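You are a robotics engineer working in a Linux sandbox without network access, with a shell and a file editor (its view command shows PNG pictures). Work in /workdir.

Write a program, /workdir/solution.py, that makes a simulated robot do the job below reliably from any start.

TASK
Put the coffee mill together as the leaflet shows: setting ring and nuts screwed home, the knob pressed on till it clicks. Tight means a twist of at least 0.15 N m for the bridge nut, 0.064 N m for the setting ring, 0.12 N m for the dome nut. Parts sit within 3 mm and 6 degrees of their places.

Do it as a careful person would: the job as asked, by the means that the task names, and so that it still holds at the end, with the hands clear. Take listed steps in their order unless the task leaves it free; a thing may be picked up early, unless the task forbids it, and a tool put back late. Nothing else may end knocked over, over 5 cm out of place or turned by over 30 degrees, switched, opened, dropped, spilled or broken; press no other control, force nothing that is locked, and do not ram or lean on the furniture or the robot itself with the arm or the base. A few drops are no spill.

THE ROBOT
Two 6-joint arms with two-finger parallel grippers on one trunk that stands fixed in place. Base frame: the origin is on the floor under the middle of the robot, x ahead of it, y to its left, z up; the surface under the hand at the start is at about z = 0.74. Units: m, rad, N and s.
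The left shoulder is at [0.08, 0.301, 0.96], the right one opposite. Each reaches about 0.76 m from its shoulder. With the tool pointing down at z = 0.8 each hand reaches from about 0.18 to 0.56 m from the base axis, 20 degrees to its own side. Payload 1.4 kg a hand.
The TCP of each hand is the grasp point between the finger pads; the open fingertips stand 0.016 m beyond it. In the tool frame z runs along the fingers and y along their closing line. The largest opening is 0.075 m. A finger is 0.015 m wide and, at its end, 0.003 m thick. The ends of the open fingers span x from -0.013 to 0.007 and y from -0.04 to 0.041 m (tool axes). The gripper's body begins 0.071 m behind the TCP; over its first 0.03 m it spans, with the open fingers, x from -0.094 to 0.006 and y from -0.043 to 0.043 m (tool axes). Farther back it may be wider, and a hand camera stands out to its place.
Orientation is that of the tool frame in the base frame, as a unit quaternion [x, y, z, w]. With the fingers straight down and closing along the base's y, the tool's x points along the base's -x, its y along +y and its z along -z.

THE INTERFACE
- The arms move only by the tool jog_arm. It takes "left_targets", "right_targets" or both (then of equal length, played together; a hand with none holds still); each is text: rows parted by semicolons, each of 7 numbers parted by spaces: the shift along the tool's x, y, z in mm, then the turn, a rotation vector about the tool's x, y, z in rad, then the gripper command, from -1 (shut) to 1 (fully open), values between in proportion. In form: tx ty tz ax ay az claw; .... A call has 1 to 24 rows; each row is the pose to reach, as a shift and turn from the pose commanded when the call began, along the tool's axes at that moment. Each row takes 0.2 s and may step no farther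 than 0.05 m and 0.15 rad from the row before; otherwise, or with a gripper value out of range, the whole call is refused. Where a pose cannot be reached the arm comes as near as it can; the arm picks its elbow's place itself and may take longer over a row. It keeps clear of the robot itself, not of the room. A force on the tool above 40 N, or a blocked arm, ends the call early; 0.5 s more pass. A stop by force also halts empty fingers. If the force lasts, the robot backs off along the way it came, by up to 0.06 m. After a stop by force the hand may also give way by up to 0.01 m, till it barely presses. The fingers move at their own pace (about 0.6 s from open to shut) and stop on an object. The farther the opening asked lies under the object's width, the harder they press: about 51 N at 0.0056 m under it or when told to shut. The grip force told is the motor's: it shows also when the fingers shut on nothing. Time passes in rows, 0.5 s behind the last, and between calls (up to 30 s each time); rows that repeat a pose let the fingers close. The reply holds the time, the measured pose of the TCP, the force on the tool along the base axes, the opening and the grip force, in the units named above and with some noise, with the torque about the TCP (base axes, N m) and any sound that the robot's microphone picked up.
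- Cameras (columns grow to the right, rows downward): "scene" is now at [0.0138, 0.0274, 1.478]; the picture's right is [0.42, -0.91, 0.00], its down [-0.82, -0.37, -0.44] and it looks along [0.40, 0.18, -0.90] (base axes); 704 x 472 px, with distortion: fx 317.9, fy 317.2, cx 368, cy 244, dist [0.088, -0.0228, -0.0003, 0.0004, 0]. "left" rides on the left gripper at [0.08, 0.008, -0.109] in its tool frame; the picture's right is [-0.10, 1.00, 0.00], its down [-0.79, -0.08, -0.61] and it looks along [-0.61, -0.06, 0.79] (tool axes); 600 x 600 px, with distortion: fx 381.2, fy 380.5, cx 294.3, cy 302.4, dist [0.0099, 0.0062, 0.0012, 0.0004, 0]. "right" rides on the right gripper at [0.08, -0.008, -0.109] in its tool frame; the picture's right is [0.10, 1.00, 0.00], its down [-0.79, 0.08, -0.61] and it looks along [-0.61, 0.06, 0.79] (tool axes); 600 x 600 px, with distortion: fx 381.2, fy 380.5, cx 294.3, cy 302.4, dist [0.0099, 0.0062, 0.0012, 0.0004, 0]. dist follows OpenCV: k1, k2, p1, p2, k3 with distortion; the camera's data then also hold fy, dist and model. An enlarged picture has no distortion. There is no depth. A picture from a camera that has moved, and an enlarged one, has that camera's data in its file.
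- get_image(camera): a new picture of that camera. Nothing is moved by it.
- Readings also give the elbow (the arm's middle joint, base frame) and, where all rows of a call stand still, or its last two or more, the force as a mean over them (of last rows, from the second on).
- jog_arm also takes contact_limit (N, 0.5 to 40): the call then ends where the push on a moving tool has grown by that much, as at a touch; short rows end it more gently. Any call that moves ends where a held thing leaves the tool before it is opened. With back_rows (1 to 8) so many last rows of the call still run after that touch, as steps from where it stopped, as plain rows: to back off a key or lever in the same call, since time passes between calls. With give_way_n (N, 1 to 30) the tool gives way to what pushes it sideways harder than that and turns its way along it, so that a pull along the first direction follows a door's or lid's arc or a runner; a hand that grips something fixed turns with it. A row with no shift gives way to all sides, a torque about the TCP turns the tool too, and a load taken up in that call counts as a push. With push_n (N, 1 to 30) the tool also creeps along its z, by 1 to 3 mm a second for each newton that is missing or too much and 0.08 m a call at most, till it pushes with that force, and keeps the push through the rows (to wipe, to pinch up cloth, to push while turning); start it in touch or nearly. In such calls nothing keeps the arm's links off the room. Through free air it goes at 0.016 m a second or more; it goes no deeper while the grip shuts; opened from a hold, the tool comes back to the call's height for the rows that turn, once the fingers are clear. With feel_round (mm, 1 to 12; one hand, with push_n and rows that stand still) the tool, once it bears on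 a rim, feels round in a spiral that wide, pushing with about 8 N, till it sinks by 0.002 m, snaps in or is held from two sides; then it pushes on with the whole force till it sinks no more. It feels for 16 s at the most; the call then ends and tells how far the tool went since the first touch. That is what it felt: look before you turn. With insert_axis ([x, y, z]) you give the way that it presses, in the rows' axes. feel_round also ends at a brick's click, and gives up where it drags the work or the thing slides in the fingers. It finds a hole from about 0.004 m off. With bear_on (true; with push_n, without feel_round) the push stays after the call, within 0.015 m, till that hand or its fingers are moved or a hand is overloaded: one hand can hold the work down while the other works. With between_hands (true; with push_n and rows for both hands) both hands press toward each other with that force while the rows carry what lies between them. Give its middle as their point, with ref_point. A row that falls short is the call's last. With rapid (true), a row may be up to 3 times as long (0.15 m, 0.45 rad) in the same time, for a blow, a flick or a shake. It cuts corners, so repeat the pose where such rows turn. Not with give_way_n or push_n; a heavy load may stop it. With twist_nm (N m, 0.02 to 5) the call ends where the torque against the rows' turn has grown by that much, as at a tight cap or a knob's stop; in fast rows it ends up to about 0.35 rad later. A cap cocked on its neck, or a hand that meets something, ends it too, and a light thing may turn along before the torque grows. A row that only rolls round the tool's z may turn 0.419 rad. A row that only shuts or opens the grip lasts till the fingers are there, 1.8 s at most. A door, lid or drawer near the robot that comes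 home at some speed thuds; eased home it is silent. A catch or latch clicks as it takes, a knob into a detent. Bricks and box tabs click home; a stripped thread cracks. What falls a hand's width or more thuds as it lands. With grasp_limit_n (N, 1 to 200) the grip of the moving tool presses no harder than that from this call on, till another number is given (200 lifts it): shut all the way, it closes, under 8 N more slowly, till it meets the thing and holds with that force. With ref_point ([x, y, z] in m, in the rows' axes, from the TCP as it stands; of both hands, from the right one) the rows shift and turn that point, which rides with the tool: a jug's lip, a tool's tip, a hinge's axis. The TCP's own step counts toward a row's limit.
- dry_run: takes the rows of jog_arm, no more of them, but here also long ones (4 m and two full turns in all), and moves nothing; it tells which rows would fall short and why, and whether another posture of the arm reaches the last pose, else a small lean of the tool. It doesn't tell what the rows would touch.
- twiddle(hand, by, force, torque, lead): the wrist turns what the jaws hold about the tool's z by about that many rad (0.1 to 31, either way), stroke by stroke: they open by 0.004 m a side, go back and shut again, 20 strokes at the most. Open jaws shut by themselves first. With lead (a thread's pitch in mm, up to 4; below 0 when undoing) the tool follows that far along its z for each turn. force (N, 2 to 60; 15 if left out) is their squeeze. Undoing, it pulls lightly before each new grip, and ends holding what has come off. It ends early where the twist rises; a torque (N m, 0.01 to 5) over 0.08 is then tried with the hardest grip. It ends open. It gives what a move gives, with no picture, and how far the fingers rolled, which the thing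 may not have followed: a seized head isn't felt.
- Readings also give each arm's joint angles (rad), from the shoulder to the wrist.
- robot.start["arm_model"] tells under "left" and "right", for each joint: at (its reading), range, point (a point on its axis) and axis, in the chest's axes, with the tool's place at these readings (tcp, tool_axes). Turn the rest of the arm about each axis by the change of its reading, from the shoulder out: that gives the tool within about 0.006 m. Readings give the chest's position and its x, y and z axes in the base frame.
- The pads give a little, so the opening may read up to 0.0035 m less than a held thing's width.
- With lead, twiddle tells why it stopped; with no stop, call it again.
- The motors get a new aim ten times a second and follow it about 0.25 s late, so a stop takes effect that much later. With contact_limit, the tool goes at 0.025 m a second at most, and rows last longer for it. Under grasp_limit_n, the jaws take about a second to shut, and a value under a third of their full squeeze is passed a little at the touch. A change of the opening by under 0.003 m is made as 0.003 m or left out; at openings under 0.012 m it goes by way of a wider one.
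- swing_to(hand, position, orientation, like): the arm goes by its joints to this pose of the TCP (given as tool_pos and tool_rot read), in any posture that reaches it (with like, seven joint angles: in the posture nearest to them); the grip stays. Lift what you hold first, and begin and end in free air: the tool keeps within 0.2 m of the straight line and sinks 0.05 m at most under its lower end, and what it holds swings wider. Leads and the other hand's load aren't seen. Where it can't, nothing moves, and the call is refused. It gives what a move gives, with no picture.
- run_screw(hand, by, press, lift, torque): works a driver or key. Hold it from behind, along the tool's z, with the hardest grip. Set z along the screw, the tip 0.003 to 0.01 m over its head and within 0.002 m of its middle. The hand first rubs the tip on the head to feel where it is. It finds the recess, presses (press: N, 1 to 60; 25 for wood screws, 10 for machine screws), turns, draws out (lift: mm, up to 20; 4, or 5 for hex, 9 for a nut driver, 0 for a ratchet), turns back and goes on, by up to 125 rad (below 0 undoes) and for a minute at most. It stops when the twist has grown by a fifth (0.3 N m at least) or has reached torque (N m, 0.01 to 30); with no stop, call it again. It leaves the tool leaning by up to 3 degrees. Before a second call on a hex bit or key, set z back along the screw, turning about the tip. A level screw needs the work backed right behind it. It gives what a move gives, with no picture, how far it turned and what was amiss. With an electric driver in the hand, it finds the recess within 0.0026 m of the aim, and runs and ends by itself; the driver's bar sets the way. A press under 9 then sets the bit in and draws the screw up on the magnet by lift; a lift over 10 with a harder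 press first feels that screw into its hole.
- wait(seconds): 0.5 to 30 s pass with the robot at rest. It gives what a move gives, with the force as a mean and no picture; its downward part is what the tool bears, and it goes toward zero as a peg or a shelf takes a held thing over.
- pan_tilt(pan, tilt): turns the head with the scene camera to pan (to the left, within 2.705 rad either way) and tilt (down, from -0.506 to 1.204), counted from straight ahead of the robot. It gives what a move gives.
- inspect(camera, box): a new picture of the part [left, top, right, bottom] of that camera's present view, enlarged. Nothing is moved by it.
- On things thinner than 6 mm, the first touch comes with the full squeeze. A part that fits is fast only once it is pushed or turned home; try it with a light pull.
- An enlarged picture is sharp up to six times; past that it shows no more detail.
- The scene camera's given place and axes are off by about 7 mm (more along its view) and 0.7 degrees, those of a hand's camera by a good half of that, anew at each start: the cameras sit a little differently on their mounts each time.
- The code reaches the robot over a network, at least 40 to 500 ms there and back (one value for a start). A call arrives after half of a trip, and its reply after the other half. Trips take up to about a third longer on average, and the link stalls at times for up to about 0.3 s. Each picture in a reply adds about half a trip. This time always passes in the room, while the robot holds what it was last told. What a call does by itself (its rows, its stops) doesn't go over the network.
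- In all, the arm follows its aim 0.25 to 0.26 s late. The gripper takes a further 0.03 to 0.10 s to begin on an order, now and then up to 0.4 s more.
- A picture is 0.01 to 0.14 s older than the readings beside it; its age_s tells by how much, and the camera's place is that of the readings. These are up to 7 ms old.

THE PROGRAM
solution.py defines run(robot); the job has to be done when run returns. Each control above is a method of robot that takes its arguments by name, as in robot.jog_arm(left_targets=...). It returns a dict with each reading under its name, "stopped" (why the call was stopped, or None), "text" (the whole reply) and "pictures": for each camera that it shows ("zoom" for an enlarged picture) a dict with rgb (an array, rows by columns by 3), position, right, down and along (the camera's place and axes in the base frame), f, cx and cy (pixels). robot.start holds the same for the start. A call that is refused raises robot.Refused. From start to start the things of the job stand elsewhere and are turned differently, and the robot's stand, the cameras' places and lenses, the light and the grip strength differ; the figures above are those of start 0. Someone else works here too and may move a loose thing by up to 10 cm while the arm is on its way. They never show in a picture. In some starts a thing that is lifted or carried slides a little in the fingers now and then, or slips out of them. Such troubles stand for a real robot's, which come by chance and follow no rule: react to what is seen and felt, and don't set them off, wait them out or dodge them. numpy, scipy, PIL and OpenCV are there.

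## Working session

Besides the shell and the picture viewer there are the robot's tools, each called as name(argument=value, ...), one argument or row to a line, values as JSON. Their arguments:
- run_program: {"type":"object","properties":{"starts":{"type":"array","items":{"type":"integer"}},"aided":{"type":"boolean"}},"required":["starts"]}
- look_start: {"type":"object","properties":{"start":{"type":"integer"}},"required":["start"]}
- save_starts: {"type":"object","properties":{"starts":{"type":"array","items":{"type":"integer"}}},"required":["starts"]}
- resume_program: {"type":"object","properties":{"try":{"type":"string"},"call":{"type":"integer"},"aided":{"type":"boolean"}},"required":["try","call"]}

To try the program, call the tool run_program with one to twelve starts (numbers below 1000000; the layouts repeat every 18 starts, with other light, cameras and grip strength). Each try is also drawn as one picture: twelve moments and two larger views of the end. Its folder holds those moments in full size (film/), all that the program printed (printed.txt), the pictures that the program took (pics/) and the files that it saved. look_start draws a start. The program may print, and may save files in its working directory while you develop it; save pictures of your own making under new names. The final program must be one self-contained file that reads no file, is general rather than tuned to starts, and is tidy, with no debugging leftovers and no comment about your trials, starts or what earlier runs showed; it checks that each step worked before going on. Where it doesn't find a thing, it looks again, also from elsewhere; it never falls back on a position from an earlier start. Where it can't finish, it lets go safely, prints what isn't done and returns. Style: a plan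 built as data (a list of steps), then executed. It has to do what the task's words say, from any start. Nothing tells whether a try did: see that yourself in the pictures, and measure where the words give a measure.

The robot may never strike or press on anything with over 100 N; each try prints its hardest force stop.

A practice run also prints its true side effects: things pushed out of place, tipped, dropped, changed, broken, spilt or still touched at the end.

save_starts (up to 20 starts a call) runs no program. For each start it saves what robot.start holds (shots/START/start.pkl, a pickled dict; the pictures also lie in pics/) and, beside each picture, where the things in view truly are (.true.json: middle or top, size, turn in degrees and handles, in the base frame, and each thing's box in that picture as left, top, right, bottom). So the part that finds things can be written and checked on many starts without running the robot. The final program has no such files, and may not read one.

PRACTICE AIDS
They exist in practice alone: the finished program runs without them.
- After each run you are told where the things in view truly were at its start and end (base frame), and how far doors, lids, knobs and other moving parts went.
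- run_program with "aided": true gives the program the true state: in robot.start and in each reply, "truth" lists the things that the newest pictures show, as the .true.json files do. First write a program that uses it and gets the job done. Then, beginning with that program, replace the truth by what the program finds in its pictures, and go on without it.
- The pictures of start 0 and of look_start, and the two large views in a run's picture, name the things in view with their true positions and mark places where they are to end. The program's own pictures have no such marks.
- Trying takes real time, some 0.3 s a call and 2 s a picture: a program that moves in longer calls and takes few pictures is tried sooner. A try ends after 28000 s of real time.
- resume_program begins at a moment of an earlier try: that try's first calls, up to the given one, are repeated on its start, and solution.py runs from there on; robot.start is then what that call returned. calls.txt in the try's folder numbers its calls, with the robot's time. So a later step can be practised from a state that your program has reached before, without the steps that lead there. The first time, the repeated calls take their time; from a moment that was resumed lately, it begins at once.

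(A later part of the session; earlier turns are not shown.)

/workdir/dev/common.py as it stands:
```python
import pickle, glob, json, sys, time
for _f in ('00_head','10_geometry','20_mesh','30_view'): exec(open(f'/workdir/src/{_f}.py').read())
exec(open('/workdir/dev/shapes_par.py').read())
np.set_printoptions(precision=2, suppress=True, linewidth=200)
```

```bash
cd /workdir && cat dev/lay.py && python3 dev/lay.py | head -150; cat dev/exp2.py dev/exp3.py; cat /tmp/r4.py
```

```text
import json,pickle,collections
import numpy as np
T=collections.defaultdict(list)
for s in range(18):
    th={}
    for c in ('scene','left','right'):
        for t in json.load(open(f'shots/{s}/pics/000_{c}.true.json'))['things']:
            th[(t['name'],tuple(t['centre']))]=t
    for (n,_),t in th.items(): T[n].append((s,t))
for n,l in T.items():
    print(n, l[0][1]['size'])
    print('  '+' | '.join(f"{s}: {t['centre'][0]:.3f} {t['centre'][1]:.3f} {t['centre'][2]:.3f} y{t['yaw']:.0f} t{t['tilt']}" + ('' if t['size']==l[0][1]['size'] else ' S'+str(t['size'])) for s,t in l))
for s in range(18):
    d=pickle.load(open(f'shots/{s}/start.pkl','rb'))
    print(s,d['left_tool_pos'],d['right_tool_pos'],d['head pan, tilt'],d['chest position'],[round(d['pictures'][c]['f']) for c in ('scene','left','right')], [d['pictures'][c]['rgb'].shape for c in ('scene','left')])
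mill case [0.128, 0.128, 0.128]
  0: 0.363 0.273 0.804 y85 t0 | 1: 0.369 0.241 0.804 y-130 t0 | 2: 0.319 0.157 0.804 y70 t0 | 3: 0.362 0.096 0.804 y-84 t0 | 4: 0.274 0.140 0.804 y-73 t0 | 5: 0.411 0.076 0.804 y166 t0 | 6: 0.435 0.115 0.804 y-113 t0 | 7: 0.390 0.010 0.804 y-103 t0 | 8: 0.344 0.054 0.804 y-13 t0 | 9: 0.426 0.083 0.804 y133 t0 | 10: 0.498 0.117 0.804 y74 t0 | 11: 0.368 0.230 0.804 y133 t0 | 12: 0.419 0.003 0.804 y86 t0 | 13: 0.473 0.107 0.804 y-105 t0 | 14: 0.307 0.142 0.804 y-108 t0 | 15: 0.393 0.212 0.804 y165 t0 | 16: 0.345 0.068 0.804 y-127 t0 | 17: 0.348 0.205 0.804 y-102 t0
grounds drawer [0.1, 0.123, 0.044]
  0: 0.424 0.607 0.772 y177 t0 | 1: 0.409 0.624 0.772 y-45 t0 | 2: 0.496 0.599 0.771 y2 t9 | 3: 0.429 0.395 0.772 y-94 t0 | 4: 0.470 0.541 0.770 y107 t7 | 5: 0.498 0.481 0.772 y1 t0 | 6: 0.483 0.479 0.772 y-77 t0 | 7: 0.443 0.420 0.772 y54 t0 | 8: 0.403 0.461 0.769 y161 t8 | 9: 0.546 0.515 0.769 y-122 t7 | 10: 0.510 0.508 0.772 y-50 t0 | 11: 0.418 0.655 0.770 y64 t7 | 12: 0.550 0.458 0.770 y110 t8 | 13: 0.618 0.539 0.771 y-13 t8 | 14: 0.404 0.560 0.770 y150 t7 | 15: 0.480 0.538 0.772 y-102 t0 | 16: 0.412 0.408 0.772 y-90 t0 | 17: 0.431 0.599 0.771 y10 t8
ring burr [0.044, 0.044, 0.018]
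  0: 0.523 0.431 0.756 y78 t21 | 1: 0.526 0.393 0.755 y30 t17 | 2: 0.577 0.438 0.755 y179 t17 | 3: 0.446 0.298 0.759 y-78 t0 | 4: 0.485 0.324 0.759 y-121 t0 | 5: 0.540 0.295 0.759 y37 t0 | 6: 0.551 0.309 0.759 y17 t0 | 7: 0.536 0.238 0.759 y145 t0 | 8: 0.533 0.214 0.749 y178 t0 | 9: 0.582 0.335 0.759 y108 t0 | 10: 0.596 0.350 0.759 y9 t0 | 11: 0.546 0.500 0.759 y-161 t0 | 12: 0.628 0.291 0.749 y-107 t0 | 13: 0.641 0.350 0.759 y17 t0 | 14: 0.450 0.431 0.759 y-123 t0 | 16: 0.498 0.280 0.758 y-64 t28 | 17: 0.445 0.402 0.759 y31 t0
burr spindle [0.027, 0.027, 0.104]
  0: 0.409 0.471 0.802 y88 t0 | 1: 0.390 0.445 0.802 y-79 t0 | 2: 0.482 0.500 0.802 y-20 t0 | 3: 0.377 0.269 0.802 y-108 t0 | 4: 0.447 0.261 0.802 y154 t0 | 5: 0.483 0.193 0.792 y44 t0 | 6: 0.350 0.611 0.748 y4 t97 | 7: 0.396 0.241 0.802 y-97 t0 | 8: 0.359 0.292 0.758 y-136 t97 | 9: 0.523 0.324 0.802 y-10 t0 | 10: 0.337 0.556 0.792 y151 t0 | 11: 0.264 0.486 0.802 y-117 t0 | 12: 0.379 0.362 0.802 y1 t0 | 13: 0.314 0.220 0.746 y116 t99 | 14: 0.344 0.369 0.802 y-119 t0 | 15: 0.287 0.464 0.802 y145 t0 | 16: 0.227 0.335 0.802 y110 t0 | 17: 0.232 0.316 0.802 y146 t0
bearing bridge [0.124, 0.032, 0.008]
  0: 0.300 0.466 0.763 y-96 t0 | 1: 0.293 0.437 0.763 y-89 t0 | 2: 0.349 0.381 0.763 y-86 t0 | 3: 0.286 0.274 0.763 y-94 t0 | 4: 0.297 0.330 0.763 y-94 t0 | 5: 0.339 0.288 0.763 y-90 t0 | 6: 0.339 0.338 0.763 y-90 t0 | 7: 0.348 0.202 0.763 y-79 t0 | 8: 0.293 0.242 0.763 y-91 t0 | 9: 0.389 0.288 0.763 y-90 t0 | 10: 0.389 0.338 0.763 y-90 t0 | 11: 0.341 0.433 0.763 y-86 t0 | 12: 0.389 0.238 0.763 y-90 t0 | 13: 0.463 0.336 0.763 y-92 t0 | 14: 0.289 0.338 0.763 y-90 t0 | 15: 0.339 0.438 0.763 y-90 t0 | 16: 0.278 0.278 0.763 y-90 t0 | 17: 0.289 0.388 0.763 y-90 t0
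spindle bush [0.022, 0.022, 0.015]
  0: 0.545 0.053 0.748 y114 t0 | 1: 0.532 0.053 0.748 y38 t0 | 2: 0.525 -0.003 0.757 y-163 t0 | 3: 0.494 -0.133 0.757 y25 t0 | 4: 0.526 -0.059 0.750 y88 t90 | 5: 0.586 -0.122 0.748 y103 t180 | 6: 0.491 -0.073 0.757 y-24 t0 | 7: 0.553 -0.333 0.757 y122 t0 | 8: 0.504 -0.169 0.757 y170 t0 | 9: 0.637 -0.310 0.748 y-67 t0 | 10: 0.591 -0.093 0.757 y-149 t0 | 11: 0.570 0.037 0.757 y-51 t0 | 12: 0.605 -0.172 0.757 y117 t0 | 13: 0.644 -0.040 0.757 y179 t0 | 14: 0.475 -0.077 0.757 y-106 t0 | 15: 0.575 0.041 0.748 y35 t0 | 16: 0.491 -0.146 0.757 y2 t0 | 17: 0.439 -0.045 0.757 y85 t0
thrust washer [0.028, 0.028, 0.002]
  0: 0.444 -0.070 0.760 y-95 t0 | 1: 0.440 -0.021 0.760 y-89 t0 | 2: 0.505 -0.086 0.760 y-89 t0 | 3: 0.447 -0.186 0.760 y-90 t0 | 4: 0.447 -0.136 0.760 y-90 t0 | 5: 0.497 -0.186 0.760 y-90 t0 | 6: 0.497 -0.136 0.760 y-90 t0 | 7: 0.497 -0.236 0.760 y-90 t0 | 8: 0.447 -0.236 0.760 y-90 t0 | 9: 0.547 -0.186 0.760 y-90 t0 | 10: 0.562 -0.147 0.760 y-91 t0 | 11: 0.523 -0.033 0.760 y-93 t0 | 12: 0.572 -0.263 0.760 y-98 t0 | 13: 0.597 -0.136 0.760 y-90 t0 | 14: 0.454 -0.152 0.760 y-106 t0 | 15: 0.504 -0.039 0.760 y-88 t0 | 16: 0.447 -0.186 0.760 y-90 t0 | 17: 0.447 -0.086 0.760 y-90 t0
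lock washer [0.024, 0.024, 0.002]
  0: 0.363 0.015 0.760 y-95 t0 | 1: 0.351 0.056 0.760 y-89 t0 | 2: 0.416 -0.010 0.760 y-89 t0 | 3: 0.359 -0.108 0.760 y-90 t0 | 4: 0.359 -0.058 0.760 y-90 t0 | 5: 0.409 -0.108 0.760 y-90 t0 | 6: 0.409 -0.058 0.760 y-90 t0 | 7: 0.409 -0.158 0.760 y-90 t0 | 8: 0.359 -0.158 0.760 y-90 t0 | 9: 0.459 -0.108 0.760 y-90 t0 | 10: 0.475 -0.068 0.760 y-91 t0 | 11: 0.439 0.049 0.760 y-93 t0 | 12: 0.496 -0.174 0.760 y-98 t0 | 13: 0.509 -0.058 0.760 y-90 t0 | 14: 0.390 -0.054 0.760 y-106 t0 | 15: 0.413 0.036 0.760 y-88 t0 | 16: 0.359 -0.108 0.760 y-90 t0 | 17: 0.359 -0.008 0.760 y-90 t0
mill crank [0.103, 0.024, 0.027]
  0: 0.354 -0.103 0.772 y-95 t0 | 1: 0.353 -0.062 0.772 y-89 t0 | 2: 0.418 -0.127 0.772 y-89 t0 | 3: 0.359 -0.225 0.772 y-90 t0 | 4: 0.359 -0.176 0.772 y-90 t0 | 5: 0.409 -0.226 0.772 y-90 t0 | 6: 0.409 -0.176 0.772 y-90 t0 | 7: 0.409 -0.276 0.772 y-90 t0 | 8: 0.359 -0.275 0.772 y-90 t0 | 9: 0.459 -0.225 0.772 y-90 t0 | 10: 0.473 -0.186 0.772 y-91 t0 | 11: 0.434 -0.068 0.772 y-93 t0 | 12: 0.479 -0.290 0.772 y-98 t0 | 13: 0.509 -0.175 0.772 y-90 t0 | 14: 0.359 -0.167 0.772 y-106 t0 | 15: 0.417 -0.081 0.772 y-88 t0 | 16: 0.359 -0.226 0.772 y-90 t0 | 17: 0.359 -0.126 0.772 y-90 t0
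bridge nut [0.02, 0.02, 0.011]
  0: 0.237 0.395 0.755 y159 t0 | 1: 0.441 0.377 0.755 y120 t0 | 1: 0.188 0.456 0.745 y-69 t0 | 2: 0.284 0.290 0.750 y114 t39 | 2: 0.257 0.375 0.750 y-173 t39 | 3: 0.212 0.175 0.745 y-21 t180 | 4: 0.376 0.365 0.755 y-48 t0 | 4: 0.197 0.289 0.745 y82 t0 | 5: 0.240 0.326 0.745 y169 t0 | 5: 0.279 0.340 0.755 y88 t0 | 6: 0.233 0.307 0.745 y-103 t0 | 6: 0.369 0.448 0.755 y-69 t0 | 7: 0.279 0.147 0.755 y92 t0 | 7: 0.536 0.151 0.750 y-85 t44 | 8: 0.243 0.176 0.755 y-36 t0 | 8: 0.426 0.196 0.755 y107 t0 | 9: 0.289 0.241 0.745 y62 t0 | 9: 0.534 0.223 0.755 y-23 t0 | 10: 0.488 0.377 0.755 y-36 t0 | 10: 0.329 0.399 0.755 y-51 t0 | 11: 0.548 0.386 0.755 y143 t0 | 11: 0.265 0.366 0.755 y91 t0 | 12: 0.457 0.238 0.755 y159 t0 | 12: 0.401 0.461 0.745 y178 t0 | 13: 0.404 0.417 0.755 y-4 t0 | 13: 0.575 0.245 0.750 y14 t45 | 14: 0.228 0.398 0.755 y-27 t0 | 15: 0.234 0.456 0.745 y15 t0 | 15: 0.303 0.548 0.755 y-95 t0 | 16: 0.501 0.510 0.745 y65 t0 | 16: 0.362 0.316 0.755 y53 t0 | 17: 0.230 0.461 0.755 y-15 t0 | 17: 0.333 0.499 0.755 y-64 t0
setting ring [0.036, 0.036, 0.009]
  0: 0.499 -0.041 0.754 y-84 t0 | 1: 0.538 -0.094 0.744 y95 t0 | 2: 0.467 -0.144 0.754 y96 t0 | 3: 0.553 -0.252 0.744 y69 t0 | 4: 0.308 -0.193 0.754 y-119 t0 | 5: 0.497 -0.270 0.754 y-90 t0 | 6: 0.464 -0.205 0.754 y-170 t0 | 7: 0.461 -0.317 0.754 y-117 t0 | 8: 0.526 -0.227 0.744 y-28 t0 | 9: 0.650 -0.201 0.744 y-93 t0 | 10: 0.409 -0.145 0.754 y-126 t0 | 11: 0.563 -0.129 0.754 y35 t0 | 13: 0.646 -0.230 0.754 y169 t0 | 14: 0.413 -0.200 0.754 y130 t0 | 15: 0.569 -0.009 0.751 y-166 t24 | 16: 0.481 -0.274 0.754 y4 t0 | 17: 0.555 -0.156 0.744 y67 t0
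dome nut [0.018, 0.018, 0.016]
  0: 0.192 -0.048 0.748 y-31 t0 | 1: 0.385 0.068 0.758 y-173 t0 | 2: 0.422 0.047 0.748 y-130 t0 | 3: 0.222 -0.197 0.758 y149 t0 | 4: 0.241 -0.217 0.758 y26 t0 | 5: 0.243 -0.276 0.748 y-119 t0 | 6: 0.278 -0.248 0.758 y-156 t0 | 7: 0.265 -0.200 0.758 y-76 t0 | 8: 0.286 -0.433 0.749 y172 t86 | 9: 0.336 -0.172 0.758 y-122 t0 | 10: 0.422 0.007 0.748 y141 t0 | 11: 0.301 -0.116 0.758 y30 t0 | 12: 0.283 -0.179 0.748 y-128 t0 | 13: 0.589 -0.306 0.749 y0 t86 | 14: 0.263 -0.094 0.758 y11 t0 | 15: 0.360 0.081 0.758 y-83 t0 | 16: 0.482 -0.339 0.758 y0 t0 | 17: 0.238 0.056 0.748 y156 t0
crank knob [0.028, 0.028, 0.035]
  0: 0.311 -0.018 0.762 y139 t76 | 1: 0.281 -0.069 0.763 y-107 t76 | 2: 0.344 -0.167 0.763 y32 t76 | 3: 0.267 -0.240 0.767 y-90 t0 | 4: 0.574 -0.139 0.752 y167 t76 | 5: 0.603 -0.190 0.753 y-45 t83 | 6: 0.597 -0.157 0.752 y-61 t76 | 7: 0.318 -0.202 0.762 y47 t76 | 8: 0.422 -0.306 0.763 y56 t76 | 9: 0.411 -0.250 0.763 y62 t76 | 10: 0.357 -0.226 0.762 y175 t76 | 11: 0.341 -0.078 0.767 y-93 t0 | 12: 0.394 -0.236 0.763 y166 t76 | 13: 0.402 -0.157 0.762 y-116 t76 | 14: 0.318 -0.106 0.762 y146 t76 | 15: 0.318 -0.049 0.763 y83 t76 | 16: 0.536 -0.176 0.752 y115 t76 | 17: 0.479 -0.169 0.763 y66 t76
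crank parts board [0.28, 0.3, 0.024]
  0: 0.352 -0.077 0.752 y-95 t0 | 3: 0.355 -0.200 0.752 y-90 t0 | 6: 0.405 -0.150 0.752 y-90 t0 | 7: 0.405 -0.250 0.752 y-90 t0 | 8: 0.355 -0.250 0.752 y-90 t0 | 12: 0.479 -0.264 0.752 y-98 t0 | 14: 0.361 -0.141 0.752 y-106 t0 | 15: 0.412 -0.056 0.752 y-88 t0 | 16: 0.355 -0.200 0.752 y-90 t0 | 17: 0.355 -0.100 0.752 y-90 t0
burr parts board [0.28, 0.3, 0.019]
  0: 0.372 0.521 0.749 y-96 t0 | 1: 0.358 0.500 0.749 y-89 t0 | 2: 0.411 0.448 0.749 y-86 t0 | 3: 0.356 0.332 0.749 y-94 t0 | 4: 0.367 0.388 0.749 y-94 t0 | 5: 0.405 0.350 0.749 y-90 t0 | 9: 0.455 0.350 0.749 y-90 t0 | 10: 0.455 0.400 0.749 y-90 t0 | 11: 0.403 0.499 0.749 y-86 t0 | 12: 0.455 0.300 0.749 y-90 t0 | 13: 0.532 0.395 0.749 y-92 t0 | 14: 0.355 0.400 0.749 y-90 t0 | 15: 0.405 0.500 0.749 y-90 t0 | 17: 0.355 0.450 0.749 y-90 t0
mill leaflet [0.42, 0.193, 0.265]
  0: 0.691 0.221 0.873 y-88 t0
mill funnel [0.084, 0.084, 0.036]
  1: 0.219 0.617 0.768 y-80 t0 | 2: 0.523 0.290 0.763 y126 t13 | 3: 0.278 0.413 0.768 y-94 t0 | 4: 0.242 0.499 0.768 y-36 t0 | 5: 0.347 0.512 0.763 y-173 t13 | 6: 0.262 0.538 0.764 y-168 t16 | 7: 0.271 0.390 0.768 y-22 t0 | 8: 0.245 0.392 0.768 y34 t0 | 9: 0.368 0.499 0.766 y71 t21 | 10: 0.315 0.480 0.768 y175 t0 | 11: 0.272 0.578 0.768 y37 t0 | 12: 0.585 0.151 0.765 y-103 t18 | 13: 0.418 0.511 0.768 y-30 t0 | 14: 0.271 0.476 0.768 y-90 t0 | 15: 0.309 0.665 0.763 y-133 t12 | 16: 0.262 0.455 0.768 y-50 t0
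0 [0.3359, 0.311, 0.9917] [0.2714, -0.0153, 0.9921] [0.431, 1.114] [-0.0001, 0.0003, 0.9598] [318, 381, 381] [(472, 704, 3), (600, 600, 3)]
1 [0.2033, 0.5198, 0.9932] [0.302, -0.3923, 0.99] [0.653, 1.021] [0.0001, -0.0002, 0.9599] [341, 381, 381] [(472, 704, 3), (600, 600, 3)]
2 [0.2236, 0.502, 0.9908] [0.2917, -0.4154, 0.9894] [0.543, 1.143] [-0.0002, 0.0001, 0.96] [262, 381, 381] [(472, 704, 3), (600, 600, 3)]
3 [0.3087, 0.1265, 0.9927] [0.3054, -0.1323, 0.9917] [0.195, 1.122] [0.0, -0.0001, 0.96] [268, 381, 381] [(472, 704, 3), (600, 600, 3)]
4 [0.2539, 0.4761, 0.9907] [0.2714, -0.4508, 0.9899] [0.599, 1.201] [-0.0, 0.0001, 0.9599] [295, 381, 381] [(472, 704, 3), (600, 600, 3)]
5 [0.2791, 0.4439, 0.9915] [0.2818, -0.1762, 1.0171] [0.33, 1.129] [-0.0, -0.0, 0.9599] [308, 381, 381] [(472, 704, 3), (600, 600, 3)]
6 [0.3257, 0.2224, 0.9931] [0.307, -0.1241, 0.9923] [0.473, 1.124] [0.0, 0.0001, 0.9602] [314, 381, 381] [(472, 704, 3), (600, 600, 3)]
7 [0.2981, 0.4104, 0.9911] [0.3171, -0.2338, 0.9926] [0.173, 1.091] [-0.0001, 0.0, 0.9599] [264, 381, 381] [(472, 704, 3), (600, 600, 3)]
8 [0.27, 0.0501, 0.9936] [0.2839, -0.1758, 0.9918] [0.073, 1.114] [-0.0, 0.0002, 0.96] [363, 381, 381] [(472, 704, 3), (600, 600, 3)]
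9 [0.2754, 0.4463, 1.0117] [0.2493, -0.4756, 0.9912] [0.173, 0.888] [-0.0, -0.0, 0.96] [295, 381, 381] [(472, 704, 3), (600, 600, 3)]
10 [0.2966, 0.1521, 0.9916] [0.2847, -0.436, 0.9902] [0.534, 1.114] [-0.0001, -0.0, 0.9599] [298, 381, 381] [(472, 704, 3), (600, 600, 3)]
11 [0.2071, 0.5183, 0.9923] [0.2992, -0.3963, 0.9912] [0.667, 1.084] [-0.0001, -0.0001, 0.9599] [267, 381, 381] [(472, 704, 3), (600, 600, 3)]
12 [0.2838, 0.4369, 0.9907] [0.2834, -0.1768, 0.9924] [0.019, 1.033] [0.0001, 0.0, 0.96] [276, 381, 381] [(472, 704, 3), (600, 600, 3)]
13 [0.2614, 0.466, 0.9918] [0.2644, -0.4598, 0.9896] [0.363, 1.056] [0.0, -0.0001, 0.9599] [323, 381, 381] [(472, 704, 3), (600, 600, 3)]
14 [0.3064, 0.1371, 0.9927] [0.2759, -0.4415, 0.9894] [0.475, 1.133] [-0.0001, 0.0, 0.96] [308, 381, 381] [(472, 704, 3), (600, 600, 3)]
15 [0.2902, 0.2683, 0.9923] [0.3019, -0.3948, 0.989] [0.674, 1.119] [-0.0, 0.0001, 0.9599] [261, 381, 381] [(472, 704, 3), (600, 600, 3)]
16 [0.3159, 0.1142, 0.9928] [0.3325, -0.2121, 0.9926] [0.281, 1.082] [-0.0, -0.0, 0.9601] [280, 381, 381] [(472, 704, 3), (600, 600, 3)]
17 [0.3233, 0.2293, 0.9925] [0.287, -0.4241, 0.9894] [0.49, 1.112] [-0.0, 0.0001, 0.9599] [260, 381, 381] [(472, 704, 3), (600, 600, 3)]

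def things(r):
    t = r['truth']; return t['things'] if isinstance(t, dict) else t
HAND = np.array([[x, y, z] for x, ys, z in [(0, .04, .016), (-.013, .04, .016), (.0, .055, -.03), (-.05, .06, -.03), (.006, .08, -.071), (-.094, .08, -.071), (.1, .025, -.1), (.1, .025, -.13), (.06, .025, -.09), (-.09, .04, -.2), (0, .04, -.2), (-.05, .04, -.26)] for y in (-ys, ys)] + [[-.05, 0, -.071], [0, 0, -.071], [-.094, 0, -.071]])
def clear(T, th):
    P = HAND @ T[:3, :3].T + T[:3, 3]
    if P[:, 2].min() < .785: return False
    for t in th:
        if 'board' in t['name']: continue
        Q = (P - t['centre']) @ rot([0, 0, np.radians(t['yaw'])])
        if (np.abs(Q) < np.array(t['size']) / 2 + .035).all(1).any(): return False
    return True
def run(robot):
    g = Rig(robot); th = things(robot.start)
    X = {h: inv(g.read(h)) @ pose(np.array([robot.start['pictures'][h][k] for k in ('right', 'down', 'along')]).T, robot.start['pictures'][h]['position']) for h in g.ch}
    seen = set()
    for h, s in (('left', 1), ('right', -1)):
        o = 'right' if s > 0 else 'left'
        g.goto(o, pose(down(-s * .9), [.2, -s * .55, .99]))
        for t in th:
            n = t['name']
            if 'board' in n or 'leaflet' in n or n in seen or (t['centre'][1] > 0) != (s > 0): continue
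            seen.add(n)
            for tilt in (0, .75):
                best = None
                for yaw in np.arange(-2, 2, .1):
                    for d in (.16, .19, .23, .28):
                        if max(t['size']) > .09: d += .06
                        R = down(yaw, tilt); C = R @ X[h][:3, :3]
                        pc = np.array(t['centre']) - C @ unit([0, -.3, 1]) * d
                        T = pose(R, pc - R @ X[h][:3, 3])
                        c = d * 10 + abs(yaw) * .1
                        if (best is None or c < best[0]) and clear(T, th) and g.ch[h].ik(T, g.ch[h].at) is not None: best = c, T
                if best is None: print('none', n, tilt); continue
                T = best[1]
                for U in (g.cmd[h], T):
                    for z in (.97, .94, .91):
                        V = U.copy(); V[2, 3] = max(z, V[2, 3])
                        if g.ch[h].ik(V, g.ch[h].at) is not None: g.goto(h, V); break
                g.goto(h, T)
                r = g.call('get_image', camera=h)
                p = r['pictures'][h]; v = np.array(t['centre']) - p['position']; z = v @ p['along']
                c = np.array([p['cx'] + p['f'] * v @ p['right'] / z, p['cy'] + p['f'] * v @ p['down'] / z]); w = min(200, max(55, max(t['size']) * .6 * p['f'] / z + 30))
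                c = np.clip(c, w, 600 - w)
                g.call('inspect', camera=h, box=[int(c[0] - w), int(c[1] - w), int(c[0] + w), int(c[1] + w)])
                g.log[-1]['part'] = n
        V = g.cmd[h].copy(); V[2, 3] = .96; g.goto(h, V)
    g.goto('left', pose(down(.9), [.2, .55, .99]))
    g.goto('right', pose(down(1.2, .6), [.33, -.25, .98]))
    for yaw, claw in ((0, 1), (0, -1), (-1.5, -1), (-1.5, 1), (1.5, 1)):
        g.claw['left'] = claw
        g.goto('left', pose(down(yaw), [.36, .08, .93])); g.play('left', [g.cmd['left']] * 4)
        g.call('get_image', camera='right'); g.call('get_image', camera='left')
        g.call('inspect', camera='left', box=[170, 200, 430, 460])
    g.save()

def run(robot):
    g = Rig(robot); rng = np.random.default_rng(1)
    X = {h: inv(g.read(h)) @ pose(np.array([robot.start['pictures'][h][k] for k in ('right', 'down', 'along')]).T, robot.start['pictures'][h]['position']) for h in g.ch}
    def zoom(h, pt, w):
        r = g.call('get_image', camera=h); p = r['pictures'][h]; v = pt - p['position']; z = v @ p['along']
        c = np.clip([p['cx'] + p['f'] * v @ p['right'] / z, p['cy'] + p['f'] * v @ p['down'] / z], w, 600 - w)
        g.call('inspect', camera=h, box=[int(c[0] - w), int(c[1] - w), int(c[0] + w), int(c[1] + w)])
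    g.goto('right', pose(down(1.57, 1.2), [.36, -.12, .97]))
    for yaw, claw in ((0, 1), (0, -1), (-1.57, -1), (-1.57, 1), (1.57, 1), (1.57, -1), (.8, 1), (-.8, 1)):
        g.claw['left'] = claw
        g.goto('left', pose(down(yaw), [.36, .10, .93])); g.play('left', [g.cmd['left']] * 4)
        zoom('right', np.array([.36, .1, .96]), 110)
        if yaw == 0: g.call('get_image', camera='left'); g.call('inspect', camera='left', box=[170, 200, 430, 460])
    g.goto('right', pose(down(-.3), [.3, -.35, .97]))
    g.goto('left', pose(down(-.5), [.36, .10, .91]))
    c = g.ch['left']; q = g.qc['left'].copy(); d = np.array([3, 9, 9, 8, 7, 7]) * 1e-3
    for k in range(70):
        q1 = g.qc['left'] + rng.uniform(-1, 1, 6) * d * 2.2
        n = 1 if k < 35 else 3
        g.play('left', [c.fk(q + (q1 - q) * (i + 1) / n) for i in range(n)]); q = q1
        if k % 7 == 0: g.call('wait', seconds=1)
    g.save()
exec(open('/workdir/dev/common.py').read())
_s=open('dev/base0.py').read(); exec(_s[_s.index('class Chain'):_s.index('class Rig')])
G=pickle.load(open('/tmp/G.pkl','rb'))
def grav(ch,q):
    # gravity torque per joint from rough link masses
    T=np.eye(4);P=[];A=[];Ts=[]
    for a,p,d in zip(ch.ax,ch.pt,q-ch.at):
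        P.append(apply(T,p));A.append(T[:3,:3]@a);R=rot(a*d);T=T@pose(R,p-R@p)
    F=T@ch.T0
    M=[(1,(P[1]+P[2])/2,1.47),(2,(P[2]+P[3])/2,.98),(3,P[4],.47),(4,P[5],.4),(5,apply(F,[-.035,0,-.09]),.8)]
    return np.array([sum(A[j]@np.cross(c-P[j],[0,0,-9.81*m]) for k,c,m in M if k>=j) for j in range(6)])
def design(s,ch,kind):
    F,J=ch.fk(s['q'],True); R=F[:3,:3]; g=grav(ch,s['q'])
    cols=[];sd=[]
    Xt=np.zeros((6,6)); Xt[:3,:3]=R; Xt[3:,3:]=R
    cols.append(Xt); sd+=[.01]*3+[.05]*3
    if 'o' in kind: cols.append(J); sd+=[.03]*6
    if 'g' in kind: cols.append((J*g)[:,1:5]); sd+=[.005,.005,.02,.02]
    if 's' in kind: cols.append((J*np.tanh(g/.15))[:,3:]); sd+=[.02]*3
    if 'b' in kind:
        e=np.zeros(6) if s['qc'] is None or np.abs(s['qc']-s['q']).max()>.03 else np.clip((s['qc']-s['q'])/np.array([3,8,8,6,6,6])*1e3,-1,1)
        cols.append(J*e); sd+=[.005]*6
    if 'l' in kind: cols.append(J*(s['q']-[0,.2,1.8,1,1.57,0])); sd+=[.01]*6
    if 'w' in kind:
        W=np.eye(6); W[:3,3:]=-skew(F[:3,3]-ch.pt[0]); cols.append(W); sd+=[.003]*3+[.01]*3
    return np.hstack(cols),np.array(sd)
for kind in ('','o','og','ow','ogw','ogb','ogs','ogl','ogbsw','ogbslw'):
    out=[]
    for (run,h),S in G.items():
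        if len(S)<9: continue
        ch=Chain(S[0]['model'],np.array([0,0,.96])); X=S[0]['Xm']
        D=[design(s,ch,kind) for s in S]; sd=D[0][1]; y=[gap(s['told']@inv(X),s['T']@inv(X)) for s in S]
        w=1/np.array([.0005]*3+[.002]*3)
        def fit(I):
            A=np.vstack([D[i][0]*w[:,None] for i in I]); b=np.concatenate([y[i]*w for i in I])
            return np.linalg.solve(A.T@A+np.diag(1/sd**2),A.T@b)
        r=np.array([y[i]-D[i][0]@fit([j for j in range(len(S)) if j!=i]) for i in range(len(S))])
        out.append(np.sqrt((r**2).mean(0)))
        if kind in('ogbsw',): x=fit(range(len(S)))*1e3; print(run[2:],h[0],len(S),'X',x[:6].round(0),'o',x[6:12].round(0),'g',x[12:16].round(1),'s',x[16:19].round(0),'b',x[19:25].round(1))
    m=np.median(out,0); print(kind,'LOO rms',m[:3]*1e3,np.degrees(m[3:]))
```

View /workdir/start0/pics/000_scene.png

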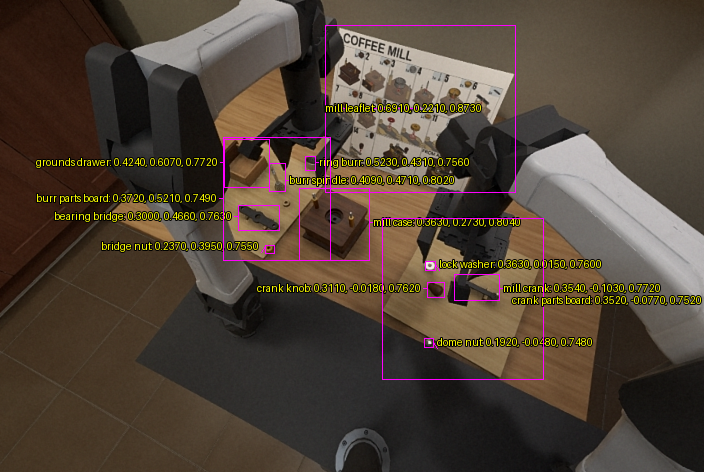

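```bash
cd /workdir && ls runs/004_start1/pics runs/008_start3 runs/008_start3/pics | head -120; cat dev/mont.py; cat dev/ba.py; cat dev/fingerfit.py
```

```text
runs/004_start1/pics:
000_left.json
000_left.png
000_right.json
000_right.png
000_scene.json
000_scene.png
002_zoom.json
002_zoom.png
003_zoom.json
003_zoom.png
004_zoom.json
004_zoom.png
005_zoom.json
005_zoom.png
006_zoom.json
006_zoom.png
007_zoom.json
007_zoom.png
008_zoom.json
008_zoom.png
009_zoom.json
009_zoom.png
010_zoom.json
010_zoom.png
011_zoom.json
011_zoom.png

runs/008_start3:
calls.txt
film
film.png
log.pkl
pics
printed.txt
solution.py

runs/008_start3/pics:
000_left.json
000_left.png
000_right.json
000_right.png
000_scene.json
000_scene.png
006_left.json
006_left.png
007_zoom.json
007_zoom.png
012_left.json
012_left.png
013_zoom.json
013_zoom.png
018_left.json
018_left.png
019_zoom.json
019_zoom.png
024_left.json
024_left.png
025_zoom.json
025_zoom.png
030_left.json
030_left.png
031_zoom.json
031_zoom.png
036_left.json
036_left.png
037_zoom.json
037_zoom.png
042_left.json
042_left.png
043_zoom.json
043_zoom.png
048_left.json
048_left.png
049_zoom.json
049_zoom.png
054_left.json
054_left.png
055_zoom.json
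055_zoom.png
060_left.json
060_left.png
061_zoom.json
061_zoom.png
066_left.json
066_left.png
067_zoom.json
067_zoom.png
072_left.json
072_left.png
073_zoom.json
073_zoom.png
077_left.json
077_left.png
078_zoom.json
078_zoom.png
084_left.json
084_left.png
085_zoom.json
085_zoom.png
091_right.json
091_right.png
092_zoom.json
092_zoom.png
095_right.json
095_right.png
096_zoom.json
096_zoom.png
101_right.json
101_right.png
102_zoom.json
102_zoom.png
107_right.json
107_right.png
108_zoom.json
108_zoom.png
113_right.json
113_right.png
114_zoom.json
114_zoom.png
import sys
from PIL import Image, ImageDraw
def mont(files,out,cols=4,size=400):
    ims=[Image.open(f).convert('RGB') for f in files]
    h=int(size*max(i.size[1]/i.size[0] for i in ims)); rows=(len(ims)+cols-1)//cols
    o=Image.new('RGB',(cols*size,rows*h))
    for k,(f,im) in enumerate(zip(files,ims)):
        im=im.resize((size,int(size*im.size[1]/im.size[0])),Image.LANCZOS); ImageDraw.Draw(im).text((3,3),f.split('/')[-1][:-4],fill=(255,255,0))
        o.paste(im,((k%cols)*size,(k//cols)*h))
    o.save(out)
if __name__=='__main__': mont(sys.argv[3:],'/tmp/m.png',int(sys.argv[1]),int(sys.argv[2]))
exec(open('/workdir/dev/common.py').read())
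import copy, os, scipy.sparse as sp, scipy.sparse.linalg as spl
def things(r):
    t=r['truth']; return t
PAR=copy.deepcopy(P0)
if os.path.exists('dev/par.json'):
    for k,v in json.load(open('dev/par.json')).items(): PAR[k].update({a:b for a,b in v.items() if a in PAR[k]})
SH={n:mk(n,PAR[n]) for n in PAR}
def truth_pose(t):
    n=NAMES[t['name']]; s=SH[n]; R=rot([0,0,np.radians(t['yaw'])])
    if n[:5]=='board': return pose(R,[*t['centre'][:2],.74])
    return pose(R,np.array(t['centre'])-R@s.centre)
def load(runs):
    bodies={}; stations=[]
    for run in runs:
        d=pickle.load(open(f'runs/{run}/log.pkl','rb')); lay=int(run.split('start')[1])%18
        for e in d['log']:
            if 'truth' in e['reply']:
                for t in e['reply']['truth']:
                    if t['name'] in NAMES and t['tilt']==0:
                        k=(run,NAMES[t['name']],round(t['centre'][1],1) if 'nut' in t['name'] else 0)
                        if k not in bodies: bodies[k]=dict(name=k[1],T=truth_pose(t),T0=truth_pose(t),run=run)
            if e['name']=='get_image':
                h=e['args']['camera']; stations.append(dict(run=run,h=h,pics=[e['reply']['pictures'][h]],last=e['last'],cmd=e['cmd'][h],n=e['n'],model=d['start']['arm_model'][h]))
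            if e['name']=='inspect' and e.get('part'): stations[-1]['pics'].append(e['reply']['pictures']['zoom']); stations[-1]['part']=e['part']
    for s in stations: s['T']=camera_pose(s['pics'][0]); s['told']=s['T'].copy()
    return list(bodies.values()),stations
MASK={}
def free(view,px,s):
    f=(px-view.c)/view.f*381+300
    m=np.zeros((600,600),np.uint8)
    poly=np.array([[0,430],[180,245],[225,255],[225,470],[390,460],[385,228],[420,228],[600,410],[600,600],[0,600]])
    if s['h']=='right': poly[:,0]=590-poly[:,0]; poly[[0,-1],0]=600
    cv2.fillPoly(m,[poly],1); m=cv2.dilate(m,np.ones((21,21),np.uint8)); m[440:]=1
    f=np.clip(f,0,599).astype(int); return m[f[:,1],f[:,0]]==0
def samples(view,s,bodies,count=250):
    W=inv(s['T']); B=[b for b in bodies if b['run']==s['run']]; sol=[(SH[b['name']],W@b['T']) for b in B]; out=[]
    for b,(sh,T) in zip(B,sol):
        c=apply(T,sh.centre)
        if c[2]<.02 or np.abs(view.pixels(c)-300).max()>320+sh.radius/c[2]*view.f*1.5: continue
        p,e,rim=outline(view,sh,T,[x for x in sol if x[1] is not T],count)
        if len(p)==0: continue
        px=view.pixels(apply(T,p)); k=free(view,px,s)
        if b['name'][:5]=='board': k&=p[:,2]>.009
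        if k.sum()>5: out.append((b,p[k],e[k],px[k],edge_normals(view,sh,T,p[k],e[k])))
    return out
def coarse(s,bodies):
    v=View(s['pics'][0]); em=EdgeMap(v,.5); best=(-1,)
    S=samples(v,s,bodies,60)
    if not S: return 0
    X=np.vstack([apply(inv(s['T'])@b['T'],p) for b,p,_,_,_ in S]); N=np.vstack([x[4] for x in S])
    if len(X)<100: return 0
    piv=np.array([0,-.015,.13])
    for d in [np.zeros(3)]:
      for a in np.radians(np.arange(-5,5.1,1.25)):
        for b in np.radians(np.arange(-5,5.1,2.5)):
          for c in np.radians(np.arange(-5,5.1,2.5)):
            for dz in (-.008,0,.008):
              D=shift(*piv)@shift(0,0,dz)@turn(b,c,a)@shift(*-piv)
              sc=em.slide(v.pixels(apply(D,X[::3])),N[::3],(14,14)); i=np.unravel_index(sc.argmax(),sc.shape)
              if sc[i]>best[0]: best=(sc[i],D,(np.array(i[::-1])-14)*2)
    sc,D,sh=best; D=turn(-sh[1]/v.f/1.15,sh[0]/v.f/1.15,0)@D
    s['T']=s['T']@inv(D); return sc
def draw(view,s,bodies,up=1):
    im=cv2.resize(view.rgb,None,fx=up,fy=up,interpolation=cv2.INTER_CUBIC) if up!=1 else view.rgb.copy()
    im=(255*(im/255)**.6).astype(np.uint8)
    for b,p,e,px,n in samples(view,s,bodies,300):
        for x in (px+.5)*up-.5: cv2.circle(im,tuple(np.rint(x*16).astype(int)),10,(0,255,255),-1,cv2.LINE_AA,4)
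    return im
def adjust(bodies,stations,sig,free_par=(),free_body=True,inner=2):
    """one association pass; sig in full-picture px"""
    idx={}; n=0
    for s in stations: idx[id(s)]=n; n+=6
    for b in bodies: idx[id(b)]=n; n+=6
    pars=[(nm,k) for nm in free_par for k in PAR[nm]]; DS={}
    for nm,k in pars:
        idx[(nm,k)]=n; n+=1; q=dict(PAR[nm]); q[k]+=.001; sh=mk(nm,q)
        DS[(nm,k)]=(sh.ends-SH[nm].ends)/.001 if sh.ends.shape==SH[nm].ends.shape else None
    obs=[]
    for s in stations:
        for pic in s['pics']:
            v=View(pic); z=v.f/381; sg=max(.7,sig*z**.5) if sig<1 else sig*z
            for b,p,e,px,nr in samples(v,s,bodies):
                off,st=peaks(v.contrast(px,nr,int(3*sg+2)))
                Xw=apply(b['T'],p); X=apply(inv(s['T']),Xw)
                g=np.c_[nr,-(nr*X[:,:2]).sum(1)/X[:,2]]*v.f/X[:,2:]; gw=g@s['T'][:3,:3].T
                J=[-gw,-np.cross(Xw-s['T'][:3,3],gw),gw,np.cross(Xw-b['T'][:3,3],gw)]
                cols=list(range(idx[id(s)],idx[id(s)]+6))+list(range(idx[id(b)],idx[id(b)]+6))
                E=SH[b['name']].ends[e]; fr=(np.linalg.norm(p-E[:,0],axis=1)/np.linalg.norm(E[:,1]-E[:,0],axis=1))[:,None]
                for nm,k in pars:
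                    if nm==b['name'] and DS[(nm,k)] is not None:
                        D=DS[(nm,k)][e]; J.append(((D[:,0]*(1-fr)+D[:,1]*fr)@b['T'][:3,:3].T*gw).sum(1,keepdims=True)); cols.append(idx[(nm,k)])
                obs.append((np.hstack(J),np.array(cols),off,st,sg,s))
    x=np.zeros(n)
    for it in range(inner+2):
        H=np.zeros((n,n)); g=np.zeros(n)
        for s in stations: s['in']=0; s['all']=0
        for J,c,off,st,sg,s in obs:
            r=off-(J@x[c])[:,None]; w=st*np.exp(-.5*(r/sg)**2); tot=w.sum(1); m=(w*off).sum(1)/(tot+1e-12); W=tot/(tot+.15)
            s['in']+=W.sum(); s['all']+=len(W); W=W/sg**2*.2
            H[np.ix_(c,c)]+=J.T@(J*W[:,None]); g[c]+=J.T@(W*m)
        def prior(i,val,sd): H[i,i]+=1/sd**2; g[i]+=val/sd**2
        for s in stations:
            d=gap(s['T'],s['told'])
            for k in range(6): prior(idx[id(s)]+k,d[k],.02 if k<3 else .08)
        for b in bodies:
            d=gap(b['T'],b['T0'])
            for k in range(6): prior(idx[id(b)]+k,d[k],(.0004,.0004,.0003,.0003,.0003,.006)[k]*(1 if free_body else .01))
        for nm,k in pars: prior(idx[(nm,k)],P0[nm][k]-PAR[nm][k],.1 if (nm,k) in FIXED else 3)
        x=np.linalg.solve(H,g)
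    C=np.linalg.inv(H)
    for s in stations: i=idx[id(s)]; s['T']=nudged(s['T'],x[i:i+6]); s['sd']=np.sqrt(np.diag(C)[i:i+6]); s['cov']=C[i:i+6,i:i+6].copy()
    for b in bodies: i=idx[id(b)]; b['T']=nudged(b['T'],x[i:i+6])
    for nm,k in pars: PAR[nm][k]+=x[idx[(nm,k)]]
    for nm in free_par: SH[nm]=mk(nm,PAR[nm])
    return {p:np.sqrt(C[idx[p],idx[p]]) for p in pars}
FIXED={('boardL','H'),('boardR','H'),('case','px'),('bridge','px'),('drawer','y0')}
def sheet(items,bodies,out='/tmp/m.png',cols=4,size=480):
    ims=[]
    for s,k in items:
        im=cv2.resize(draw(View(s['pics'][k]),s,bodies),(size,size),interpolation=cv2.INTER_AREA); cv2.putText(im,f"{s['run'][2:]} {s['n']}",(3,14),0,.5,(255,255,0)); ims.append(im)
    while len(ims)%cols: ims.append(ims[0]*0)
    cv2.imwrite(out,np.vstack([np.hstack(ims[i:i+cols]) for i in range(0,len(ims),cols)])[...,::-1])
exec(open('/workdir/dev/common.py').read())
# sections: z, xback, xfront, chamfer(inner front y), thickness front, thickness back, xm
F0=np.array([[16,-1,5,0,1.5,1.5,4],[14.5,-3,6.5,0,2.6,2.6,5],[0,-13,6.5,.5,4.5,4.5,2],[-11,-22.5,6.5,1.5,7.5,7.5,-2],[-28,-39,6.5,2.5,12.5,12.5,-8],[-41,-57,6.5,3.5,17,17,-12],[-52,-77,6.5,4.5,22,22,-15],[-60,-94,6.5,5,25,25,-17],[-71,-94,6.5,5,25,25,-17]],float)
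def finger(F,side):
    rings=[]
    for z,xb,xf,c,tf,tb,xm in F[::-1]:
        o=np.array([(xb,0),(xm,0),(xf,c),(xf,tf),(xb,tb)])
        if side<0: o=(o*(1,-1))[::-1]
        rings.append(level(o,z))
    s=Shape([('k',capped(*rings))]); return s
def ringsof(F,side):
    return np.array([[(xb,0,z),(xm,0,z),(xf,c*side,z),(xf,tf*side,z),(xb,tb*side,z)] for z,xb,xf,c,tf,tb,xm in F]).reshape(-1,3)*MM
def tool(L,h): return pose(Rotation.from_quat(L[h+'_tool_rot']).as_matrix(),L[h+'_tool_pos'])
S=[]
d=pickle.load(open('runs/009_start3/log.pkl','rb'))
for e in d['log']:
    if e['name']=='inspect':
        v=View(e['reply']['pictures']['zoom']); T=inv(v.T)@tool(e['last'],'left')
        S.append(dict(v=v,T=T,T0=T,w=e['last']['left_width'],own=e['args']['camera']=='left'))
for k in range(18):
    d=pickle.load(open(f'shots/{k}/start.pkl','rb'))
    for h in('left','right'):
        v=View(d['pictures'][h]); T=inv(v.T)@tool(d,h); S.append(dict(v=v,T=T,T0=T,w=d[h+'_width'],own=True))
F=F0.copy()
def samp(s,SH):
    sol=[(SH[sd],s['T']@shift(0,sd*s['w']/2,0)) for sd in(1,-1)]; out=[]
    for sd,(sh,T) in zip((1,-1),sol):
        p,e,rim=outline(s['v'],sh,T,[x for x in sol if x[1] is not T],250)
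        k=rim&(p[:,2]>-.058); p,e=p[k],e[k]
        out.append((sd,sh,T,p,e,s['v'].pixels(apply(T,p)),edge_normals(s['v'],sh,T,p,e)))
    return out
SH={sd:finger(F,sd) for sd in(1,-1)}
for s in S:
    em=EdgeMap(s['v']); best=(-1,); T0=s['T']
    for a in (np.arange(-8,8.1,1.) if not s['own'] else (-.5,0,.5)):
      for dz in (-.012,-.008,-.004,0,.004,.008,.012):
        s['T']=shift(0,0,dz)@turn(0,0,np.radians(a))@T0; o=samp(s,SH); R=90 if s['v'].f>500 else 30
        sc=em.slide(np.vstack([x[5] for x in o])[::2],np.vstack([x[6] for x in o])[::2],(R,R)); i=np.unravel_index(sc.argmax(),sc.shape)
        if sc[i]>best[0]: best=(sc[i],s['T'],np.array(i[::-1])-R)
    sc,T,sh=best; z=apply(T,[0,0,-.02])[2]; s['T']=shift(sh[0]*z/s['v'].f,sh[1]*z/s['v'].f,0)@T
from scipy.spatial import cKDTree
for sig in (5,4,3,3,2,2,1.5,1.5,1,1,1):
    SH={sd:finger(F,sd) for sd in(1,-1)}; n=6*len(S)+F.size; H=np.zeros((n,n)); g=np.zeros(n); tot=0;al=0
    V={sd:ringsof(F,sd) for sd in(1,-1)}; DV={sd:np.stack([(ringsof(F+1e-3*np.eye(F.size)[i].reshape(F.shape),sd)-V[sd])/1e-3 for i in range(F.size)],-1) for sd in(1,-1)}
    for j,s in enumerate(S):
        v=s['v']
        for sd,sh,T,p,e,px,nr in samp(s,SH):
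            if len(p)==0: continue
            off,st=peaks(v.contrast(px,nr,int(3*sig+2))); w=st*np.exp(-.5*(off/sig)**2); t=w.sum(1); m=(w*off).sum(1)/(t+1e-12); W=t/(t+.15); tot+=W.sum(); al+=len(W); W=W/sig**2*.2
            X=apply(T,p); gr=np.c_[nr,-(nr*X[:,:2]).sum(1)/X[:,2]]*v.f/X[:,2:]
            E=sh.ends[e]; fr=(np.linalg.norm(p-E[:,0],axis=1)/np.linalg.norm(E[:,1]-E[:,0],axis=1))[:,None,None]; kd=cKDTree(V[sd])
            D=DV[sd][kd.query(E[:,0])[1]]*(1-fr)+DV[sd][kd.query(E[:,1])[1]]*fr
            J=np.hstack([gr,np.cross(X,gr),np.einsum('ij,ijk->ik',gr@T[:3,:3],D)]); c=np.r_[6*j:6*j+6,6*len(S):n]
            H[np.ix_(c,c)]+=J.T@(J*W[:,None]); g[c]+=J.T@(W*m)
        dd=s['T0']@inv(s['T']); dd=np.r_[dd[:3,3],rotvec(dd[:3,:3])]; w=1/np.array([.003]*3+[.004]*3 if s['own'] else [.03]*3+[.06]*3)**2
        H[range(6*j,6*j+6),range(6*j,6*j+6)]+=w; g[6*j:6*j+6]+=w*dd
    w=np.tile(1/np.array([.01,2,2,1.5,2,2,2])**2,(len(F),1)); w[0,0]=1/.3**2;w[1,0]=1/.5**2
    H[range(6*len(S),n),range(6*len(S),n)]+=w.ravel(); g[6*len(S):]+=(w*(F0-F)).ravel()
    x=np.linalg.solve(H,g); F+=x[6*len(S):].reshape(F.shape)
    for j,s in enumerate(S): s['T']=pose(rot(x[6*j+3:6*j+6]),x[6*j:6*j+3])@s['T']
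print(tot/al); print(F.round(1)); np.save('dev/F.npy',F)
D=np.array([np.r_[(inv(s['T0'])@s['T'])[:3,3]*1e3,np.degrees(rotvec((inv(s['T0'])@s['T'])[:3,:3]))] for s in S[10:]]); print(D.mean(0),D.std(0),np.abs(D).max(0))
ims=[]
for s in [S[i] for i in (0,5,6,1,3,15)]:
    im=(255*(s['v'].rgb/255)**.5).astype(np.uint8)
    for o in samp(s,SH):
        for x in o[5]: cv2.circle(im,tuple(np.rint(x*16).astype(int)),12,(0,255,255),-1,cv2.LINE_AA,4)
    ims.append(im[80:480] )
cv2.imwrite('/tmp/m.png',np.vstack([np.hstack(ims[:3]),np.hstack(ims[3:])])[...,::-1])
```

```bash
cd /workdir && python3 dev/mont.py 3 640 runs/004_start1/pics/00[2-9]_zoom.png runs/004_start1/pics/010_zoom.png && cp /tmp/m.png /tmp/m1.png; python3 dev/mont.py 6 320 runs/008_start3/pics/*_zoom.png; cp /tmp/m.png /tmp/m2.png
```

```text
(no output)
```

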